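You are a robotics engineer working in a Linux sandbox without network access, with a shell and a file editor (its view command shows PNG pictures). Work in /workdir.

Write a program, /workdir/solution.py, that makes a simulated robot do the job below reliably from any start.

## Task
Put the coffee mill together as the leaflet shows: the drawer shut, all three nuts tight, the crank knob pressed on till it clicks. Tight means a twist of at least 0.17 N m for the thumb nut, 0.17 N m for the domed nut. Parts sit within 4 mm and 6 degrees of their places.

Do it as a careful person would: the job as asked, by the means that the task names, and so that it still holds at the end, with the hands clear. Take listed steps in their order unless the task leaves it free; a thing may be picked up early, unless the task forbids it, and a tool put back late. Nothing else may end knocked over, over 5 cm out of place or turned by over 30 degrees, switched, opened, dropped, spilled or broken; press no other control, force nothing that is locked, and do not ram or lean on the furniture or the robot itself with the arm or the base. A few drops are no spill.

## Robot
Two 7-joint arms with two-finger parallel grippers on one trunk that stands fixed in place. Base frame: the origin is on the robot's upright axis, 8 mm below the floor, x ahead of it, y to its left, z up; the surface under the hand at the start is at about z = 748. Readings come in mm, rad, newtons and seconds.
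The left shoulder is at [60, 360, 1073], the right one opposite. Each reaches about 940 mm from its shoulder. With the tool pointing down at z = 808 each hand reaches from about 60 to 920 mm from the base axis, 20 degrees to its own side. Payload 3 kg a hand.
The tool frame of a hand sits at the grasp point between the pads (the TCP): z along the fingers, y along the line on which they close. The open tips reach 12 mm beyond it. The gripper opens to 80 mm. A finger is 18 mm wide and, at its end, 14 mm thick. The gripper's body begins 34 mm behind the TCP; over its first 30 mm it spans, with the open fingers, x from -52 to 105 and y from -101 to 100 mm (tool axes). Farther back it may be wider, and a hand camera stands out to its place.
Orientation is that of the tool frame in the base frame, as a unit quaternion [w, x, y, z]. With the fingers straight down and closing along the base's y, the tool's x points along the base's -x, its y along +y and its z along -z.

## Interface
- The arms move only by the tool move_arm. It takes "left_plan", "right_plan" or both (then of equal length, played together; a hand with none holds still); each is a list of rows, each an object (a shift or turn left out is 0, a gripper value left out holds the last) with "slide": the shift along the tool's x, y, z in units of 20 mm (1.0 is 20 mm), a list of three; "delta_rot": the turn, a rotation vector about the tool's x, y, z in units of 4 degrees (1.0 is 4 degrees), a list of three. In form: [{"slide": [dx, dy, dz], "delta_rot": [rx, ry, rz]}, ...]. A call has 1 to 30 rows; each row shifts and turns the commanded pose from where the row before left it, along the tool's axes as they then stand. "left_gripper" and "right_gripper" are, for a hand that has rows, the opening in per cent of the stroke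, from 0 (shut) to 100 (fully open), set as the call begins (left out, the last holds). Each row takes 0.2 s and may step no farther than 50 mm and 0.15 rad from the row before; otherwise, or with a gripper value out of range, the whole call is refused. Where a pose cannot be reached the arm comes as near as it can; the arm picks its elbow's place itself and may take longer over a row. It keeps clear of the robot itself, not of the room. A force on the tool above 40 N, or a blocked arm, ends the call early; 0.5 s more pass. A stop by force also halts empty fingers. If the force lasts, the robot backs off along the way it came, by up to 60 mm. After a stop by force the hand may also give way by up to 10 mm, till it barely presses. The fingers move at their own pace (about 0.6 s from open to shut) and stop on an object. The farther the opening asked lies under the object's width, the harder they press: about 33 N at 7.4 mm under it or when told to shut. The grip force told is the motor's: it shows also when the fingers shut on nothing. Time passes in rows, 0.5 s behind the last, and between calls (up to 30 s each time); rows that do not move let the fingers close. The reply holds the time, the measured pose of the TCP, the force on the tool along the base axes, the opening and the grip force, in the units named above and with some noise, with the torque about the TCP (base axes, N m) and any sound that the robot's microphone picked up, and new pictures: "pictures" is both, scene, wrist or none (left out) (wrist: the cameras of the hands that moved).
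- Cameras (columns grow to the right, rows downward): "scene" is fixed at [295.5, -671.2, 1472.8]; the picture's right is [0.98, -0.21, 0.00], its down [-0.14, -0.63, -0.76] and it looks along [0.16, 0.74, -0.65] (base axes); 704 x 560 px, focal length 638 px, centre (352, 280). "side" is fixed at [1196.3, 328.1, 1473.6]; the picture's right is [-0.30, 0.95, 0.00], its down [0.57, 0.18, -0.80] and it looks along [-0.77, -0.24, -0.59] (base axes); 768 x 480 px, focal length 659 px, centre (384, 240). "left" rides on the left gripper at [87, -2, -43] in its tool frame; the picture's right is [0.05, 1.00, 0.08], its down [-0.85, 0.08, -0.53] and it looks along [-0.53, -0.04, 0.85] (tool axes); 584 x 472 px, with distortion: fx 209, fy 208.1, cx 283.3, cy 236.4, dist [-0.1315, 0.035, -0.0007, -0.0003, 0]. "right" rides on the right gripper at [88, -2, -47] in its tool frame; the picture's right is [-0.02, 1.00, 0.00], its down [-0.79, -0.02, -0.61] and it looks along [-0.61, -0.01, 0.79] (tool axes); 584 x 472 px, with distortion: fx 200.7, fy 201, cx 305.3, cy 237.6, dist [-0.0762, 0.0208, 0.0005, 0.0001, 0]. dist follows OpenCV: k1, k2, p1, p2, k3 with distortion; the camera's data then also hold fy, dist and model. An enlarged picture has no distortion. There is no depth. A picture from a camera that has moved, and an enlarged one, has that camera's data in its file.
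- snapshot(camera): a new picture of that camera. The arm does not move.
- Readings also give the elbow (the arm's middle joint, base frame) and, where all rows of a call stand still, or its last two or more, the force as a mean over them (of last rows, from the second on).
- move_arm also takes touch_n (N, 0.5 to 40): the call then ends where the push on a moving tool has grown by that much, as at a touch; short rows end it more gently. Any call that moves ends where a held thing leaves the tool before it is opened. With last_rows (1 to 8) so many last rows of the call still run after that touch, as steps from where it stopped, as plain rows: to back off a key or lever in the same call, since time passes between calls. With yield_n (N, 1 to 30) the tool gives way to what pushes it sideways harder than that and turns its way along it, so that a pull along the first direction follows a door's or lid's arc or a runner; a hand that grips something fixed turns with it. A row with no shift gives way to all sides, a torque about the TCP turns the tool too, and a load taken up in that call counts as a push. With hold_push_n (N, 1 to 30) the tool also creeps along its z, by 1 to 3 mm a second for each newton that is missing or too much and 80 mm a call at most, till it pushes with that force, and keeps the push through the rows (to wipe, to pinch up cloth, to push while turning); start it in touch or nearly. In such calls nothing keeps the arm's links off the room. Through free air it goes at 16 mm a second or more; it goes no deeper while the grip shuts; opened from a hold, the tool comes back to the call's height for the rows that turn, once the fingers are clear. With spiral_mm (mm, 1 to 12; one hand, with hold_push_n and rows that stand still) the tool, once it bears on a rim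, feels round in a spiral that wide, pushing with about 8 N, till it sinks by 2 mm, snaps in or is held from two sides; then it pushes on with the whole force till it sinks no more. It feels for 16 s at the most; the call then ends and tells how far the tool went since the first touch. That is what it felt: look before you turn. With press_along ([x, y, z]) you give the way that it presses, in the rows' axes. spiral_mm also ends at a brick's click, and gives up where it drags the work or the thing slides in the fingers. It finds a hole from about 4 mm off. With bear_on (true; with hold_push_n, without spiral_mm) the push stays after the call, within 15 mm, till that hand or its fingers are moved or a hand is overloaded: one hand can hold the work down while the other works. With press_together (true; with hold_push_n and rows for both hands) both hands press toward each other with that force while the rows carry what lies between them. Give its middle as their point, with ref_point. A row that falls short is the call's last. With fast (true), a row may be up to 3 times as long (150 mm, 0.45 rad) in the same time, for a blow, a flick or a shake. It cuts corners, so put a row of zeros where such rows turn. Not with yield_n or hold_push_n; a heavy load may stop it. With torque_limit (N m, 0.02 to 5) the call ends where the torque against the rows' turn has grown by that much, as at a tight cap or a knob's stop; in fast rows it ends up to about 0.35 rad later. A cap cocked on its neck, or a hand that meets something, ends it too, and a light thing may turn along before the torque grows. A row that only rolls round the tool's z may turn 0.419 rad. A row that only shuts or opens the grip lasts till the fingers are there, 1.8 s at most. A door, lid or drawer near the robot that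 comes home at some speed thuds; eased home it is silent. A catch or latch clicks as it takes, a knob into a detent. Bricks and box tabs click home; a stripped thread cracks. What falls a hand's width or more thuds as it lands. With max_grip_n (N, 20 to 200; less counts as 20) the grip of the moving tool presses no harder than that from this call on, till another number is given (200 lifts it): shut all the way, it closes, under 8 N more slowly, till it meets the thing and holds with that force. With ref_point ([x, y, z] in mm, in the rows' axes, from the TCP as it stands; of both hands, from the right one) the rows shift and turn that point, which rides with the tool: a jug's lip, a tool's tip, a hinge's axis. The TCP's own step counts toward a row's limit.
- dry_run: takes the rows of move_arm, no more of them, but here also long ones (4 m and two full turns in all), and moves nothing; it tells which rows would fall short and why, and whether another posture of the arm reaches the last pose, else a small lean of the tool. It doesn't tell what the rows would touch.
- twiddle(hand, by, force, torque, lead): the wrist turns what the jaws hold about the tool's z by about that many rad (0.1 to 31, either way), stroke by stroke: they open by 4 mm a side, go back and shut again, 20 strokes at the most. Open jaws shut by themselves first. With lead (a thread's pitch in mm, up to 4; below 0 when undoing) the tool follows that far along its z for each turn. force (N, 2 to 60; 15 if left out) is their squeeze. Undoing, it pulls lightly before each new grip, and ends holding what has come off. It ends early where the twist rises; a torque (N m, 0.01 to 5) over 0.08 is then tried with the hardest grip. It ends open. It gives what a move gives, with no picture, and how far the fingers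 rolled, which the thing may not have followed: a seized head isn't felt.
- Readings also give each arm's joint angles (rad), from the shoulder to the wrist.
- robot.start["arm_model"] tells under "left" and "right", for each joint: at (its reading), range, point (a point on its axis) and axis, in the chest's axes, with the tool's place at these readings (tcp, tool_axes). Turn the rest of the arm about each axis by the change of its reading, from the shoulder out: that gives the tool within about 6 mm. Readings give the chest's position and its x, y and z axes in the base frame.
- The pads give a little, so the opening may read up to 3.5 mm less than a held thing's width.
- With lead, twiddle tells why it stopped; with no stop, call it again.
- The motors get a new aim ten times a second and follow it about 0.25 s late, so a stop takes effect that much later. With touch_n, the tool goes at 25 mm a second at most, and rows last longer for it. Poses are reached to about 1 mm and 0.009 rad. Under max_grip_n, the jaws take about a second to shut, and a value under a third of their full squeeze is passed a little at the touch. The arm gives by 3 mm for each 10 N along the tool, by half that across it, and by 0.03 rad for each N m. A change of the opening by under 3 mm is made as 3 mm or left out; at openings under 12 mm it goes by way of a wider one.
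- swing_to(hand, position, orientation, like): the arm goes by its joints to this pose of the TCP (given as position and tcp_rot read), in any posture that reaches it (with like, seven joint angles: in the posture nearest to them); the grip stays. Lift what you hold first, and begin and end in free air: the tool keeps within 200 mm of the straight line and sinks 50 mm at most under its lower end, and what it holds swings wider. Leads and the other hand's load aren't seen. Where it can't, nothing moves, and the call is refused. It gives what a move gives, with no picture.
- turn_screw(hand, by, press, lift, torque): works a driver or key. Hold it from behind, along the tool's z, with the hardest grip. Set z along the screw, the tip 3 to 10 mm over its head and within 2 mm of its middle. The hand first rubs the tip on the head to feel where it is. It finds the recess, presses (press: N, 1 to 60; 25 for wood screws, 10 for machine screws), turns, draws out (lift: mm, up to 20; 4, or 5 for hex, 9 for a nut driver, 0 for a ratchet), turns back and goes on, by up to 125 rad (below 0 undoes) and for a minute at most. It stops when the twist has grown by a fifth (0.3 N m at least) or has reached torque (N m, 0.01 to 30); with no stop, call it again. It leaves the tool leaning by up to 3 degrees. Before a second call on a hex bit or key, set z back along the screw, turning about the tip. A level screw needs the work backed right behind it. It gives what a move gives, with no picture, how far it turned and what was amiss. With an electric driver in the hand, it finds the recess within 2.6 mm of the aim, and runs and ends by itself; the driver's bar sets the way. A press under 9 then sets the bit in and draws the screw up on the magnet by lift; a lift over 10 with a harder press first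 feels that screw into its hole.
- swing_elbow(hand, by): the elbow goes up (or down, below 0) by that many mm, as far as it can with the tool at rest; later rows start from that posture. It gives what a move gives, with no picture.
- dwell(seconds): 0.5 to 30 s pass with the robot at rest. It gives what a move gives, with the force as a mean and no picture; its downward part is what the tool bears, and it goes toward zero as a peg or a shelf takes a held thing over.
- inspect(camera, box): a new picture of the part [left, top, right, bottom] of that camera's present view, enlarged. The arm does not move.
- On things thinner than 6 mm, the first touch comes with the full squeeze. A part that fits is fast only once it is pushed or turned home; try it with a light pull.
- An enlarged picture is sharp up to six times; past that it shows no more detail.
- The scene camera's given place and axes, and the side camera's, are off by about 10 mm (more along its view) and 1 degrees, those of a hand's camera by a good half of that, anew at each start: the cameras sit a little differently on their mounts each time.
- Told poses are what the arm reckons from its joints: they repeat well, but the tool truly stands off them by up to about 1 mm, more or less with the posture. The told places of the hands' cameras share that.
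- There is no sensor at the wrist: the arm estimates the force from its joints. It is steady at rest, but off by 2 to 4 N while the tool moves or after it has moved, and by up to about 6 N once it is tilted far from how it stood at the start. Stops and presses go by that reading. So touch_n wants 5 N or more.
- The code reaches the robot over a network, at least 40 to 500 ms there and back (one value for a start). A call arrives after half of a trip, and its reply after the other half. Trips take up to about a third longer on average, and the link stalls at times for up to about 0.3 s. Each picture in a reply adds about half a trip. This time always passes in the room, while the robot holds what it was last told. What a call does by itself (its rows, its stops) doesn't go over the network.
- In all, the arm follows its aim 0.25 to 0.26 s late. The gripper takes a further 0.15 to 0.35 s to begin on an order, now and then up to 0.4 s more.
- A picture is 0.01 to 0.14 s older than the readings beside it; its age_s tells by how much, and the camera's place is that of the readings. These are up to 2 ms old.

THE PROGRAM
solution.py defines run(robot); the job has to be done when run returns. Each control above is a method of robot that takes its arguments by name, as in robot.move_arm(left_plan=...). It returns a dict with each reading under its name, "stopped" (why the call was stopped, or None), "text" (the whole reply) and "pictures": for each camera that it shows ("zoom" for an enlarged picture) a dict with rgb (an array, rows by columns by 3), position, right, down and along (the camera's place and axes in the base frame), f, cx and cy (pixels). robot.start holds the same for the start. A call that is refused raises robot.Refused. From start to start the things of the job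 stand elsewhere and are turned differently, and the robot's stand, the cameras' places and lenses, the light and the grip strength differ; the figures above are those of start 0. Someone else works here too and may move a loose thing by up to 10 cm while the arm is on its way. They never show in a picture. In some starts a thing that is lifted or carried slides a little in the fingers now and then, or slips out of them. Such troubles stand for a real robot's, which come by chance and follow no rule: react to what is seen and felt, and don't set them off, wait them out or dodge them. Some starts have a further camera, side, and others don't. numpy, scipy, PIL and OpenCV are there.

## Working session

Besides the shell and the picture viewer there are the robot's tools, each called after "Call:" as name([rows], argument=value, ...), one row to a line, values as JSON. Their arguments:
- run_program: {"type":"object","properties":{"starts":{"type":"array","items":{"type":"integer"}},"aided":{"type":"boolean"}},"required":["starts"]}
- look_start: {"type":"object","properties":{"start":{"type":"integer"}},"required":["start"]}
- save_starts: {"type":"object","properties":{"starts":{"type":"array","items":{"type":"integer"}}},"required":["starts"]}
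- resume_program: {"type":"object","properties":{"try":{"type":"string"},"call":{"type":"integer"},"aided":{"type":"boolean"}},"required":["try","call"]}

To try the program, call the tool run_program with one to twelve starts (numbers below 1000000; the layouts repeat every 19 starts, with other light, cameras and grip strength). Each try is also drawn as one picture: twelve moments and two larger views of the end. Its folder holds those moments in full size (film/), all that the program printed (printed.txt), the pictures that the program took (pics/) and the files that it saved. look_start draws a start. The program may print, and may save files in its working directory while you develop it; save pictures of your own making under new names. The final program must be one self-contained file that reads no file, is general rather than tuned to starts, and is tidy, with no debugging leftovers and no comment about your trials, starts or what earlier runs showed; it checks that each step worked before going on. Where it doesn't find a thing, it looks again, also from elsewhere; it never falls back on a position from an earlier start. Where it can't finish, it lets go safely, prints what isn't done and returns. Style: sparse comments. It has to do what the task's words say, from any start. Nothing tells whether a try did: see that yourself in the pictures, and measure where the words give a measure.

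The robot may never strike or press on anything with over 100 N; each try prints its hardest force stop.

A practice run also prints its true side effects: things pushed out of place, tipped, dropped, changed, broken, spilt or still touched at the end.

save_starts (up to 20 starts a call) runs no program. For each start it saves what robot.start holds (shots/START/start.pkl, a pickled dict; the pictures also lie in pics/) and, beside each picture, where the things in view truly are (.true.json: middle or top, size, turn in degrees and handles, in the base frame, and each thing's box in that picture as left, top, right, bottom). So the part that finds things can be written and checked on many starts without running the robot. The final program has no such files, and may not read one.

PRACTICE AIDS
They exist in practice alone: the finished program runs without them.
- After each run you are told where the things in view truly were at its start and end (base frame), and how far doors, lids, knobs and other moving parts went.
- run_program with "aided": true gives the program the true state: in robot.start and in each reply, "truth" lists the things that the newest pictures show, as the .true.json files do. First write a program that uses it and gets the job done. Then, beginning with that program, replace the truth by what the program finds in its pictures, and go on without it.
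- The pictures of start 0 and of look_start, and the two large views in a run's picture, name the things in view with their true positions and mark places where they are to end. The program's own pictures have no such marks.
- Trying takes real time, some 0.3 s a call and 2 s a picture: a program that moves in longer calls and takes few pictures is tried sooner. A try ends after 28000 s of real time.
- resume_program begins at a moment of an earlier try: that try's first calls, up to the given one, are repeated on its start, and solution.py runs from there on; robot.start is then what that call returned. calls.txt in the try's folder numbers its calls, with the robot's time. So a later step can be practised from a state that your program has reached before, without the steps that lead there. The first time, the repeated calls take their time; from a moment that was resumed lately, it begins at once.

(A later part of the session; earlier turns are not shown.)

```bash
cd /workdir && ls && wc -l src/*.py && cat src/f_hands.py
```

```text
__pycache__
build.py
dev
lib0.py
pics
runs
shots
solution.py
src
start0
v
   164 src/a_geom.py
   297 src/b_vision.py
   177 src/c_parts.py
   303 src/d_arm.py
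   236 src/e_bench.py
   390 src/e_survey.py
   345 src/f_hands.py
   202 src/g_site.py
   450 src/h_fit.py
   107 src/i_job.py
  2671 total


# ---------------------------------------------------------------- taking and putting down

def pair(picks, places):
    """The cheapest way to take a thing and put it down with one arm and grip."""
    ways = [(a, b) for b in places for a in picks if a.arm is b.arm and a.grip is b.grip]
    return min(ways, key=lambda way: way[0].cost + way[1].cost, default=None)


def cheapest(holds, count=None):
    return sorted(holds, key=lambda hold: hold.cost)[:count]


def short_of(fitting, way):
    """The part's pose on the case when it has that far still to go."""
    return pose(way * (-EY if fitting.kind == 'drawer' else EZ)) @ fitting.seat


class Handler(Survey):
    def in_sight(self, arm, thing):
        return hidden(thing.cloud()[::3], (arm.T @ arm.camera)[:3, 3], self.solids(thing.middle, thing)).mean() < 0.6

    def take(self, thing, hold, lift=25.0):
        arm, G = hold.arm, hold.grip.G
        if arm.load is thing:
            return
        print('take', thing.kind, arm.side, round(hold.cost, 1), 'lean', round(angle(-(hold.T @ G)[:3, 2], EZ)), 'open', round(hold.opening - hold.grip.width), now())  #DEV
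        thing.T, views = hold.T, []
        over = max(thing.cloud()[:, 2].max() - (thing.T @ G)[2, 3] + TIP + 6, 14)
        self.travel(arm, shift(z=60) @ drawn_back(thing.T @ G, over), hold.opening)
        for margin in (14, 6):
            if self.in_sight(arm, thing):
                views.append(arm.look(thing.corners(margin)))
                if not self.recognise(thing, views[-1:], 0.05 * len(views) + (0.2 if thing.guesses else thing.leeway)):
                    raise Trouble(f'the {thing.kind} is not where it was', thing)
                if not thing.near(hold.T):
                    raise Trouble(f'the {thing.kind} lies otherwise than it seemed to')
                thing.T = self.refit(thing, views, [1, 1, 0.5 * (len(views) - 1), 0, 0, 1], 1.2)[0]
            arm.move(drawn_back(thing.T @ G, over), 12)
        floor = min(thing.cloud()[:, 2].min(), self.table + 1) + 1.3
        T = shift(z=max(floor - box_floors(hand_boxes(hold.opening), thing.T @ G).min(), 0)) @ thing.T @ G
        course = between(arm.aim, drawn_back(T, 4), 3) + between(drawn_back(T, 4), T, 1)
        if not arm.follow(course, touch_n=12) and arm.miss(T)[0] > 2:
            arm.bumps.append(T)
            raise Trouble(f'the fingers met something by the {thing.kind}', thing)
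        arm.home_in(T, tries=2)
        arm.fingers(0)
        print('  width', arm.width, round(hold.grip.width, 1), arm.squeeze, 'z', round(thing.cloud()[:, 2].min() - self.table, 1))  #DEV
        if abs(arm.width - hold.grip.width) > 2.5 or arm.width < 0.5:
            raise Trouble(f'the fingers missed the {thing.kind}', thing)
        arm.load, arm.grip, arm.hold, arm.bias = thing, hold.grip, inv(arm.T) @ thing.T, np.eye(4)
        self.patience = 0.0
        if np.ptp(thing.mesh.V, axis=0).max() < 45:
            self.gauge_hold(arm)
        arm.move(shift(z=lift) @ arm.aim, 6)
        if thing.kind == 'drawer' and box_gap(thing.mesh.box(), thing.T, self.case.cloud()) < 10:
            arm.move(pose(20 * unit((thing.middle - self.case.middle) * [1, 1, 0])) @ arm.aim, 6)

    def fit_load(self, arm, view, slip=np.eye(4)):
        rolls, sway = ((0, -4, 4), 2.0) if arm.load.kind == 'hopper' else ((0,), 0.3)
        starts = [arm.T @ slip @ turn(EX, roll) @ arm.hold @ inv(arm.bias) for roll in rolls]
        return best_fit(self.refit(arm.load, [view], (0.8, 0.5, 0.6, sway, 3, 2), 3, T, arm.T) for T in starts)

    def gauge_hold(self, arm):
        """Finds what one view of a small load is off by, while the table still bears it."""
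        thing = arm.load
        view = arm.look(thing.corners(6))
        thing.T = self.refit(thing, [view], [1, 1, 0, 0, 0, 2], 2)[0]
        arm.hold = inv(arm.T) @ thing.T
        arm.bias = inv(self.fit_load(arm, view)[0]) @ thing.T
        print('  bias', ps(arm.bias))  #DEV

    def check_hold(self, arm):
        """Finds how the load sits in the fingers."""
        thing = arm.load
        thing.T = arm.T @ arm.hold
        view = arm.look(thing.corners(6))
        T, quality = self.fit_load(arm, view)
        if quality < SURE_FIT:
            within_pads = np.clip(TIP - 2 - apply(arm.hold, thing.mesh.V)[:, 2].min(), 5, 25)
            slips = [shift(z=z) @ turn(EY, pitch) for z in np.arange(0, within_pads, 4) for pitch in (-24, -10, -4, 0, 4, 10, 24)]
            T, quality = clearly_better(best_fit(self.fit_load(arm, view, slip) for slip in slips), (T, quality))
        print('  inhand', ps(inv(thing.T) @ T @ arm.bias), round(quality, 2), arm.width, 'vs grip', ps(inv(arm.T) @ T @ arm.bias @ arm.grip.G))  #DEV
        if quality < MILL_FIT or not arm.holds_load():
            raise Trouble(f'the {thing.kind} has slipped', thing)
        thing.T = T @ arm.bias
        arm.hold = inv(arm.T) @ thing.T
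        if angle(arm.hold[:3, 2], inv(arm.grip.G)[:3, 2]) > 9:
            arm.grip = Grip(inv(arm.hold), arm.grip.width, 0.0, False)
            raise Trouble(f'the {thing.kind} has turned in the fingers')

    def let_go(self, arm, opening):
        arm.load.T, arm.load = arm.T @ arm.hold, None
        arm.fingers(opening)
        arm.aim = arm.T
        arm.move(drawn_back(arm.T, 35), 8)

    def set_down(self, hold):
        arm, thing = hold.arm, hold.arm.load
        T = hold.T @ inv(arm.hold)
        arm.touch(shift(z=4) @ T, step=4) or arm.touch(shift(z=-2.5) @ T)
        height = arm.T[2, 3] - T[2, 3]
        print('  set down', ps(inv(hold.T) @ arm.T @ arm.hold))  #DEV
        if height > 5 and thing is not self.case:
            raise Trouble(f'something lies where the {thing.kind} was to go')
        self.let_go(arm, hold.opening)
        thing.T, thing.guesses = hold.T, []

    def carry(self, thing, pick, place):
        print('carry', thing.kind, 'to', ps(place.T))  #DEV
        arm = place.arm
        self.take(thing, pick)
        self.travel(arm, shift(z=32) @ place.T @ inv(arm.hold))
        if thing in self.lost:
            arm.touch(shift(z=-4) @ place.T @ inv(arm.hold), step=2)
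            self.let_go(arm, place.opening)
            return
        self.check_hold(arm)
        arm.move(shift(z=18) @ place.T @ inv(arm.hold))
        self.set_down(place)
        if all(abs(angle(place.T[:3, 2], EZ) - angle(lie[:3, 2], EZ)) > 2 for lie in self.lies(thing)[0]):
            self.find_again(thing)

    def claimed(self, site, points, margin):
        """Which points are in the way of the case as it goes to the site, and which in the drawer's way there."""
        def within(T, a, y0, y1):
            x, y, _ = apply(inv(T), points).T / self.scale
            return (np.abs(x) < a + margin) & (y > y0 - margin) & (y < y1 + margin)

        swept = np.zeros(len(points), bool)
        if not self.case.near(site):
            for T in between(self.case.T, site, 30, 0.3):
                swept |= within(T, 74, -66, 66)
        return swept, within(site, 47, -200, 0) | within(site, 118, -310, -70) & (points[:, 2] > self.table + 62)

    def pushers(self, site, cloud, margin=10):
        """The arms that can push the drawer shut."""
        tools = [shift(z=z) @ site @ self.sized(short_of(LEAFLET[0], way) @ AT_DRAWER_KNOB)
                 for way, z in ((66 + margin, 38), (60 + margin, 0), (-margin / 2, 0))]
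        arms = [arm for arm in self.arms if all(arm.strain(T) < np.inf and self.reaches(arm, T)
                                                and min(box_gap(*box, cloud) for box in arm.bulk(T, 0)) > margin for T in tools)]
        return sorted(arms, key=lambda arm: arm.strain(tools[1]) + arm.miss(tools[0])[0] / 300)

    def grown(self, site, count=None):
        """Points on the mill as it will stand at the site with so many of its parts, and on all that stays."""
        parts = [apply(site @ self.sized(f.seat), self.meshes[f.kind].cloud()) for f in LEAFLET[:count]]
        gone = [t for t in self.loose() if t.kind != 'spindle' or len(parts) >= 2]
        return np.vstack([apply(site, self.case.mesh.cloud()), *parts, self.cloud(*self.mill(), *gone)])

    def picks(self, thing):
        held = [Hold(0.0, arm, arm.grip, thing.T, 0.0) for arm in self.arms if arm.load is thing]
        return held or cheapest(self.holds(thing, thing.T))

    def places(self, thing, fitting, site, cloud=None):
        """The holds from which the thing can be fitted."""
        exact = [grip for grip in self.grips[thing.kind] if grip.exact]
        goal, entry = (site @ self.sized(short_of(fitting, way)) for way in (fitting.release, fitting.depth + 10))
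        for hold in self.holds(thing, goal, exact, cloud=cloud):
            if self.reaches(hold.arm, entry @ inv(goal) @ hold.T @ hold.grip.G):
                yield hold

    def in_the_way(self, thing, points, margin):
        swept, before = self.claimed(self.site, points, margin)
        return swept if thing.kind == 'drawer' or self.closed else swept | before

    def spots(self, thing, cloud, *teams):
        """Free places on the table that an arm of each team reaches, the handiest first."""
        grid = np.mgrid[WORKSPACE[0]:WORKSPACE[1]:12, WORKSPACE[2]:WORKSPACE[3]:12].reshape(2, -1).T.astype(float)
        size = np.ptp(thing.mesh.V, axis=0)[:2].min() / 2 + thing.size / 20
        free = cKDTree(cloud[:, :2]).query(grid)[0] - size
        tall = cKDTree(cloud[cloud[:, 2] > self.table + 55, :2]).query(grid)[0]
        cost = 80 / np.clip(free, 1, 60) + 300 / np.clip(tall, 1, 130) + norm(grid - thing.middle[:2], axis=1) / 300
        for arms in teams:
            cost += np.min([((norm(grid - arm.shoulder[:2], axis=1) - 550) / 190) ** 8 for arm in arms], 0)
        for p in thing.barred:
            cost += np.maximum(230 - norm(grid - p[:2], axis=1), 0) / 10
        usable = (free > 8) & ~self.in_the_way(thing, np.c_[grid, 0 * free], size + 20)
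        found = []
        for p in grid[usable][np.argsort(cost[usable])]:
            if cv2.pointPolygonTest(self.ground, p, True) > 30 + 40 * thing.tipped() and all(norm(p - other) > 45 for other in found):
                found.append(p)
        return found[:16]

    def overturn(self, thing, picks):
        """A way to turn a tipped thing as far toward upright as a hand can, for it to fall on from there."""
        cloud = self.cloud(thing)
        spots = {arm: self.spots(thing, cloud, [arm])[:3] for arm in self.arms}
        ways = [(max(slant(pick.grip) - lean, 0), pick) for pick in picks for lean in (15, 25, 35, 45, 50)]
        if thing.kind == 'drawer':
            ways = [(max(tilt, 90 * (tilt > 35)), pick) for tilt, pick in ways]  # by way of standing on its end
        for tilt, pick in sorted(ways, key=lambda way: way[0] + way[1].cost):
            lie = self.resting(thing, turn(unit(np.cross(EZ, pick.grip.G[:3, 2])), tilt))
            lies = [shift(*spot) @ turn(EZ, yaw) @ lie for spot in spots[pick.arm] for yaw in range(0, 360, 45)]
            places = cheapest(hold for T in lies if box_gap(thing.mesh.box(), T, cloud) > 6
                              for hold in self.holds(thing, T, [pick.grip], [pick.arm], cloud))
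            if places:
                return pick, places[0]
        raise Trouble(f'found no way to turn the {thing.kind} over')

    def tip_poses(self, axes, tip_of, backs, cloud):
        """Ways to bring a point of the shut fingertips to the origin of the axes: (arm, the tool's pose), the best first."""
        fingers, options = np.vstack([block(*box).V for box in hand_boxes(0)[:10]]), []
        for lean in np.vstack([0 * EX, circle(0.25, 0, 8), circle(0.5, 0, 12), circle(0.75, 0, 16)]):
            for yaw in range(0, 360, 30):
                tool = tool_pose((0, 0, 0), yaw, lean)
                T = axes @ pose(-tip_of(apply(tool, fingers))) @ tool
                options += [(arm.strain(T) + 6 * (yaw % 90 > 0) + 8 * abs(T[2, 1]), arm, T) for arm in self.arms]
        return ((arm, T) for _, arm, T in sorted(options, key=lambda option: option[0])
                if self.passes(arm, [T, *(pose(d) @ T for d in backs)], cloud))

    def pokes(self, thing, way, level, cloud):
        """Ways to set the fingertips behind the thing, from that level up."""
        points = thing.cloud()
        points = points[points[:, 2] > self.table + level - 3]
        first = points.mean(0) + way * ((points - points.mean(0)) @ way).min()
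        axes = shift(*first[:2], self.table + level) @ turn(EZ, np.degrees(np.arctan2(way[1], way[0])))

        def foremost(fingers):
            x, y, z = fingers[fingers[:, 2] - fingers[:, 2].min() < max(np.ptp(points[:, 2]) - 3, 8)].T
            return np.array([x.max(), y.mean(), z.min()])

        return self.tip_poses(axes, foremost, [-6 * way, 30 * EZ - 6 * way], cloud)

    def dabs(self, thing, cloud):
        """Ways to set the fingertips on top of the thing."""
        def lowest(points):
            return points[points[:, 2] < points[:, 2].min() + 1.5].mean(0)

        return self.tip_poses(pose(-lowest(-thing.cloud()), self.case.T), lowest, [30 * EZ], cloud)

    def passes(self, arm, tools, cloud):
        return all(arm.strain(T) < np.inf and self.room(arm, T, 0, cloud) > 2 and self.comes_down(arm, T, 0, cloud) for T in tools)

    def push(self, thing, arm, T, course, on_top=False):
        """Moves the fingertips from T, where they meet the thing, by the shifts of the course."""
        print('push', on_top, thing.kind, arm.side, ps(thing.T), 'tool', ps(T @ DOWN), course[-1], now())  #DEV
        back = 0 * EZ if on_top else -6 * unit(course[0] * [1, 1, 0])
        self.travel(arm, pose(back + 30 * EZ) @ T, 0)
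        if on_top:
            arm.move(shift(z=5) @ T, 5)
            arm.touch(shift(z=-6) @ T, 6)
            print('  dab', (arm.T - T)[:3, 3], arm.force)  #DEV
            T = shift(z=-1.5) @ arm.T
        tools, force = [arm.aim, *(pose(d) @ T for d in (back, *course))], 20 if on_top or thing is self.case else 10
        if not arm.follow([P for A, B in zip(tools, tools[1:]) for P in between(A, B, 4)], touch_n=force):
            arm.bumps.append(arm.T)
        print('  pushed by', (arm.T - T)[:3, 3], arm.force)  #DEV
        move = shift(*(arm.T - T)[:2, 3])
        for moved in self.mill() if thing is self.case else [thing]:
            moved.T = move @ moved.T
        arm.go([pose(back / 2 + z * EZ) @ arm.aim for z in range(0, 41, 8)])
        self.find_again(thing)

    def topple(self, thing):
        """Pushes over a thing that stands on an edge; tells whether a hand could get at it."""
        height, cloud = thing.cloud()[:, 2].max() - self.table, self.cloud(thing)
        way = unit((0.1 * thing.T[:3, 1] - thing.T[:3, 2]) * [1, 1, 0])
        course = [ahead * way + 0.1 * height * EZ for ahead in (0.5 * height, min(1.5 * height, 55))]
        for arm, T in self.pokes(thing, way, height - 7, cloud):
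            if self.passes(arm, [pose(d) @ T for d in course], cloud):
                self.push(thing, arm, T, course)
                return True
        return False

    def openness(self, p, cloud):
        """In how many ways an upright hand can stand over p."""
        tools = [tool_pose((*p[:2], self.table + 15), yaw) for yaw in range(0, 360, 30)]
        return sum(arm.strain(T) < 8 and self.room(arm, T, 45, cloud[::3]) > 4 for T in tools for arm in self.arms)

    def shoves(self, thing, way, pokes, cloud):
        """How far the thing can be moved that way, as (cost, the openness there, arm, the tool's pose, course)."""
        points, tree = thing.cloud()[::5, :2], cKDTree(cloud[cloud[:, 2] < self.table + 100, :2])
        for d in np.outer(range(20, 161, 20), way):
            gap = tree.query(points + d[:2])[0].mean()
            if (gap < min(tree.query(points)[0].mean() - 1.5, thing.size / 2)
                    or cv2.pointPolygonTest(self.ground, (thing.middle + d)[:2], True) < -20):
                return
            pokes = [(arm, T) for arm, T in pokes if self.passes(arm, [pose(d) @ T], cloud)]
            if not pokes:
                return
            (arm, T), openness = pokes[0], min(self.openness(thing.middle + d, cloud), 7)
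            yield abs(norm(d) - 60) / 10 + arm.strain(T) - min(gap, 50) / 2 - 8 * openness, openness, arm, T, [d]

    def shove(self, thing, least):
        """Pushes a thing, or else drags it, to a place with at least that much openness; tells whether there was a way."""
        cloud, level = self.cloud(thing), np.clip(thing.middle[2] - self.table - 4, 2, 8)
        dabs, moves = list(islice(self.dabs(thing, cloud), 20)), []
        for way in circle(1, 0, 16) @ self.case.T[:3, :3].T:
            for on_top, pokes in enumerate((islice(self.pokes(thing, way, level, cloud), 20), dabs)):
                moves += [(cost + 25 * on_top, *move, on_top) for cost, openness, *move in self.shoves(thing, way, pokes, cloud)
                          if openness >= least]
        if moves:
            self.push(thing, *min(moves, key=lambda move: move[0])[1:])
        return bool(moves)

    def detour(self, thing, picks, places):
        """A way to put the thing where it can be taken with a grip that suits its place."""
        if thing.tipped() or thing.kind not in ('knob', 'spindle') and all(slant(h.grip) > 50 for h in picks):
            return self.overturn(thing, picks)
        later = np.vstack([self.cloud(thing, *self.mill()), self.grown(self.site)])
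        cloud = np.vstack([later, self.case.cloud()])
        lying = thing.kind in ('knob', 'spindle') and all(slant(h.grip) > 38 for h in picks)
        places = [h for h in places if not lying or slant(h.grip) > 38]
        lie, yaws = self.lies(thing)[0][lying], range(0, 360 if lying else 360 // len(thing.turns()), 30)
        picks, places = ([h for arm in self.arms for h in cheapest((h for h in holds if h.arm is arm), 4)]
                         for holds in (picks, places))
        for spot in self.spots(thing, cloud, {h.arm for h in picks}, {h.arm for h in places}) if picks and places else []:
            ways = []
            for T in (shift(*spot) @ turn(EZ, yaw) @ lie for yaw in yaws):
                points = apply(T, thing.mesh.cloud())
                if (box_gap(thing.mesh.box(), T, cloud) > 9 and not self.in_the_way(thing, points, 17).any()
                        and (thing.kind != 'spindle' or self.closed or self.pushers(self.site, points))):
                    then = pair([h for b in places for h in self.holds(thing, T, [b.grip], [b.arm], later)], places)
                    first = then and pair(picks, [h for a in picks for h in self.holds(thing, T, [a.grip], [a.arm])])
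                    ways += [first + then] if first else []
            if ways:
                return min(ways, key=lambda way: sum(h.cost for h in way))[:2]
        raise Trouble(f'found no way to take the {thing.kind}')

    def put_aside(self, thing, picks):
        fitting = next(f for f in LEAFLET if f.kind == thing.kind)
        places = self.places(thing, fitting, self.site, self.grown(self.site, LEAFLET.index(fitting)))
        self.carry(thing, *self.detour(thing, picks, list(places)))

    def unload(self, but=None):
        for arm in self.arms:
            if arm.load and arm.load is not but:
                self.put_aside(arm.load, self.picks(arm.load))

    def uncover(self, thing):
        """Clears away what lies on the thing or keeps the fingers from it; gives the ways to take it."""
        picks, tree = self.picks(thing), cKDTree(thing.cloud()[:, :2])
        others = [(tree.query(t.cloud()[:, :2])[0], t) for t in self.loose() if t is not thing]
        others.sort(key=lambda o: (o[1].kind == 'spindle', o[0].min()))
        wanted = cheapest(self.holds(thing, thing.T, cloud=self.cloud(*self.loose())), 1) if not picks else []
        for gaps, other in others if not any(arm.load for arm in self.arms) else []:
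            lies_on = (gaps < 2.5).mean() > 0.05 and other.middle[2] > thing.middle[2]
            bars = not picks and any(self.finger_room(h.arm, h.T @ h.grip.G, h.grip.width, other.cloud())[0] < 3 for h in wanted)
            holds = (lies_on or bars) and self.picks(other)
            if holds:
                other.barred += (thing.middle,)
                self.put_aside(other, holds)
                picks = self.picks(thing)
        return picks
```

```bash
cd /workdir && cat /tmp/d.py; echo ------; cat /tmp/t.py; echo -----; cat dev/off.py; cat dev/mk.sh; cat dev/config.py
```

```text
exec(open('/workdir/dev/off.py').read())
B=state('061_start147/state_845'); B.shift_mill(shift(615,106,B.table)@turn(EZ,-81)); s=B.part('sleeve'); L=B.part('leaflet')
s.T=shift(821,24,B.table); print(ps(L.T),L.mesh.V[:,0].max(),'in leaflet frame',apply(inv(L.T),s.middle),B.table)
print([(t.kind,t.middle[:2].round()) for t in B.things if not t.seated])
for name,cloud in (('all',B.cloud(s)),('no leaflet',B.cloud(s,L)),('no mill',B.cloud(s,*B.mill())),('none',B.cloud(s,L,*B.mill()))):
    print(name,[(h.arm.side[0],round(slant(h.grip)),round(h.cost)) for h in B.holds(s,s.T,cloud=cloud)])
cloud=B.cloud(s)
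for way in circle(1,0,16):
    P=list(islice(B.pokes(s,way,2.3,cloud),5)); print(way[:2],len(P),end=';')
print(); print([(a.side[0],round(a.strain(T)),ps(T@DOWN)[-20:]) for a,T in islice(B.dabs(s,cloud),6)])
B.push=lambda th,arm,T,course,top=False: print('PUSH',top,arm.side,ps(T@DOWN),course)
t=time.time(); print(B.shove(s,3),time.time()-t)
------
exec(open('/workdir/dev/off.py').read())
import builtins
class Sim(Rehearsal):
    dislodge=Planner.dislodge
    def push(s,t,arm,T,course):
        s.log.append((t.kind[:4],*course[-1][:2].round().astype(int).tolist()))
        for m in s.mill() if t is s.case else [t]: m.T=shift(*course[-1][:2])@m.T
    def travel(s,arm,T,o=None): arm.aim=T
    def find_again(s,t): s.pushes+=1
Arm.follow=lambda s,*a,**k:True
print=lambda *a:None
def late(s,left):
    for l in open(f'/workdir/runs/061_start{s}/log.txt'):
        if l.startswith('== saved') and f'({left}, None)' in l: return f'061_start{s}/state_{l.split()[2]}'
for s in map(int,sys.argv[2:]):
  rng=np.random.default_rng(s)
  for k in range(int(sys.argv[1])):
    left=[9,5,4,2,1][k%5]; nm=late(s,left)
    if not nm: continue
    B=Sim(state(nm)); B.log=[]; f=LEAFLET[len(B.mill())-1]; t=B.next_part(f)
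    for _ in range(200):
        lies=sum(B.lies(t),[]); lie=lies[rng.integers(min(len(lies),2))]
        T=shift(*apply(B.case.T@turn(EZ,rng.uniform(0,360)),[rng.uniform(80,190),0,0])[:2])@turn(EZ,rng.uniform(0,360))@lie
        if box_gap(t.mesh.box(),T,B.cloud(t))>1 and not B.part('leaflet').encloses(T[None,:3,3]+8*EZ).any(): break
    t.T=T; p=t.middle-B.case.middle; t0=time.time()
    try: B.fetch(t,f); r='ok'
    except Trouble as e: r=str(e)
    builtins.print(s,f.kind,p[:2].round(),round(norm(p[:2])),round(angle(T[:3,2],EZ)),r,len(B.log),B.log,round(time.time()-t0),flush=True)
-----
import glob,pickle,sys
for f in sorted(glob.glob('/workdir/src/*.py'))+['/workdir/dev/trace.py','/workdir/dev/exp2.py']: exec(compile(open(f).read(),f,'exec'))
TR['draw']=False
sys.path.insert(0,'/workdir/dev')
from mont import mont
class Fake:
    Refused=KeyError
    def __init__(s,n): s.start=pickle.load(open(f'/workdir/shots/{n}/start.pkl','rb'))
import json
def pic(f):
    d=json.load(open(f.rsplit('.',1)[0]+'.json')); d['rgb']=cv2.imread(f.rsplit('.',1)[0]+'.png')[...,::-1].copy(); return d
M0=pickle.load(open('/workdir/dev/case0.pkl','rb'))[2]
def shapefit(build,par,T,views,reaches,free=None,pprior=(1,1,.01,.01,.01,1),sprior=1.5,vprior=.1,others=()):
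    names=[n for n in par if free is None or n in free]; ns=len(names); nv=len(views)
    x=np.zeros(6+ns+3*nv); prior=np.r_[pprior,[sprior]*ns,[vprior]*3*nv]; T0=[v.T for v in views]
    def state(x):
        p=dict(par)
        for n,d in zip(names,x[6:]): p[n]=par[n]+d
        for i,v in enumerate(views): v.T=pose(x[6+ns+3*i:9+ns+3*i])@T0[i]
        return p,nudge(T,x[:6])
    for reach in reaches:
        p,Tn=state(x); ms=[Match(build(**p),Tn,v,[*others,*v.blockers],reach) for v in views]
        def place(x):
            p,Tn=state(x); V=build(**p).V
            return [a.across(a.view.project(apply(Tn,V[a.source[0][:,0]]*(1-a.source[1])+V[a.source[0][:,1]]*a.source[1]))) for a in ms]
        x=settle(ms,place,x,prior,[reach/2,reach/3.5])
    q=[round(float(a.pull(b,1.2)[1].mean()),2) for a,b in zip(ms,place(x))]
    p,Tn=state(x); print({k:round(float(v),2) for k,v in p.items()},ps(Tn),q)
    return p,Tn
def show(views,solids,cols=3,w=520,others=()): mont([np.ascontiguousarray(draw(v,solids,others)[::-1,::-1]) for v in views],cols,'/workdir/v/a.png',w)
def survey(s):
    d=sorted(glob.glob(f'/workdir/runs/*_start{s}/survey.pkl'))[-1]; LOG,TRU,start=pickle.load(open(d,'rb'))
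    fs=sorted(glob.glob(d.replace('survey.pkl','pics/*zoom.png'))); assert len(fs)==len(LOG)
    class R: pass
    r=R(); r.start=start
    T={(t['name'],tuple(t['centre'])):t for l in TRU.values() for t in l}
    return r,[(*l,pic(f)) for l,f in zip(LOG,fs)],list(T.values())
ALL=[*range(19),25]

KIND={'mill case':'case','grounds drawer':'drawer','burr ring':'ring','burr spindle':'spindle','bean hopper':'hopper','bridge bar':'bridge','half lid':'lid','spacer sleeve':'sleeve','crank arm':'crank','crank knob':'knob','parts rest':'rest','spindle holder':'holder'}
def truths(s,TRU):
    import layouts
    out=[]
    for t in TRU+sum((layouts.things(k) for k in (s,s%19,s%19+19)),[]):
        k='leaflet' if 'leaf' in t['name'] else KIND.get(t['name'],t['name'])
        if not any(o['kind']==k and norm(np.subtract(o['centre'],t['centre'])[:2])<12 for o in out): out.append({**t,'kind':k})
    return out
def staged(s,cls=None,cal=True):
    r,L,TRU=survey(s); B=(cls or Survey)(r); AR={a.side:a for a in B.arms}
    if cal:
        T,sc,E=pickle.load(open(f'/workdir/dev/cal_{s}.pkl','rb')); B.set_scale(sc); B.case=Thing('case',B.meshes['case'],T); B.things=[B.case]; B.table=T[2,3]
        for a,e in zip(B.arms,E): a.drift,a.offset,a.mount=e
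    V=[(l[0],AR[l[1]],AR[l[1]].view(l[4],l[2],l[3])) for l in L]; S=[v for v in V if v[0]=='scan']
    return B,V,[(S[k][1],[v[2] for v in S[k:k+6]]) for k in range(0,len(S),6)],truths(s,TRU)
def world(s,cls):
    r=Fake(s); B=cls(r)
    T,sc,E=pickle.load(open(f'/workdir/dev/cal_{s}.pkl','rb')); B.set_scale(sc); B.table=T[2,3]
    B.things=[Thing(k,B.meshes[k] if m is None else Mesh(*m),T) for k,m,T in pickle.load(open(f'/workdir/dev/world_{s}.pkl','rb'))]; B.case=B.things[0]
    return B
def topview(B,title='',k=.36,extra=()):
    im=np.full((int(780*k),int(1250*k),3),255,np.uint8); px=lambda P:np.c_[(730-P[:,1])*k,(1000-P[:,0])*k].astype(np.int32)
    for a in B.arms:
        for r in (400,700): cv2.circle(im,tuple(px(a.shoulder[None])[0].tolist()),int(r*k),(230,230,230))
    for t in B.things:
        cv2.polylines(im,[cv2.convexHull(px(apply(t.T,t.mesh.V)))],True,(0,0,0)); cv2.putText(im,t.kind[:2],tuple((px(t.middle[None])[0]+[-7,3]).tolist()),0,.35,(255,0,0))
    cv2.polylines(im,[px(apply(B.case.T,oblong(-48,48,-195,-66,0)))],True,(0,0,255))
    for P,c in extra: cv2.polylines(im,[px(P)],True,c)
    cv2.putText(im,title,(5,16),0,.5,(0,0,200),1); cv2.rectangle(im,(0,0),im.shape[1::-1],0)
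    return im
def state(path,cls=None):
    s=int(path.split('start')[1].split('/')[0]); r=Fake(s%19); B,tag=load(cls or Job,Counted(r),'/workdir/runs/'+path+'.pkl'); B.dir='/workdir/runs/'+path.split('/')[0]
    calls=[int(l.split()[0]) for l in open(B.dir+'/calls.txt') if 'inspect' in l]; B.pics=dict(zip(calls,sorted(glob.glob(B.dir+'/pics/*zoom.png'),key=lambda f:int(os.path.basename(f).split('_')[0]))))
    return B
def viewat(B,n,side,width):
    a=B.arms[side=='right']; p=pic(B.pics[n]); return a.view(p,camera_pose(p)@inv(a.bracket),width)
def runpics(name):
    D='/workdir/runs/'+name
    calls=[int(l.split()[0]) for l in open(D+'/calls.txt') if 'inspect' in l]; fs=sorted(glob.glob(D+'/pics/*zoom.png'),key=lambda f:int(os.path.basename(f).split('_')[0]))
    print(len(calls),len(fs)); return dict(zip(calls,fs))
def seeing(pics,p,lo=0,hi=1e9):
    out=[]
    for n,f in pics.items():
        if lo<=n<=hi:
            d=json.load(open(f[:-4]+'.json')); X=apply(inv(camera_pose(d)),p); u=X[:2]/X[2]*d['f']+[d['cx'],d['cy']]
            if X[2]>0 and 0<u[0]<2*d['cx'] and 0<u[1]<2*d['cy']: out.append((n,round(d['f']/X[2],1),u.round().astype(int)))
    return out
def crops(pics,S,r=45,cols=6,w=250):
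    ims=[]
    for n,k,u in S:
        im=cv2.imread(pics[n]); h=int(r*k); im=cv2.getRectSubPix(im,(2*h,2*h),(float(u[0]),float(u[1]))); im=cv2.resize(im,(w,w),interpolation=cv2.INTER_CUBIC)[::-1,::-1].copy(); cv2.putText(im,f'{n} {k}',(4,16),0,.5,(0,0,255),1); ims.append(im)
    mont(ims,cols,'/workdir/v/a.png',w)
#!/bin/bash
# mk.sh [full]
cd /workdir; [ "$1" = full ] && printf 'UPTO=14\nMOST=16\nDRAW=True\n' > dev/config.py
python3 -c "print('\nCONFIG='+repr(open('dev/config.py').read()))" > dev/cfg_inline.py
python3 build.py dev/trace.py dev/exp2.py dev/cfg_inline.py
UPTO=14
MOST=5
DRAW=True
```

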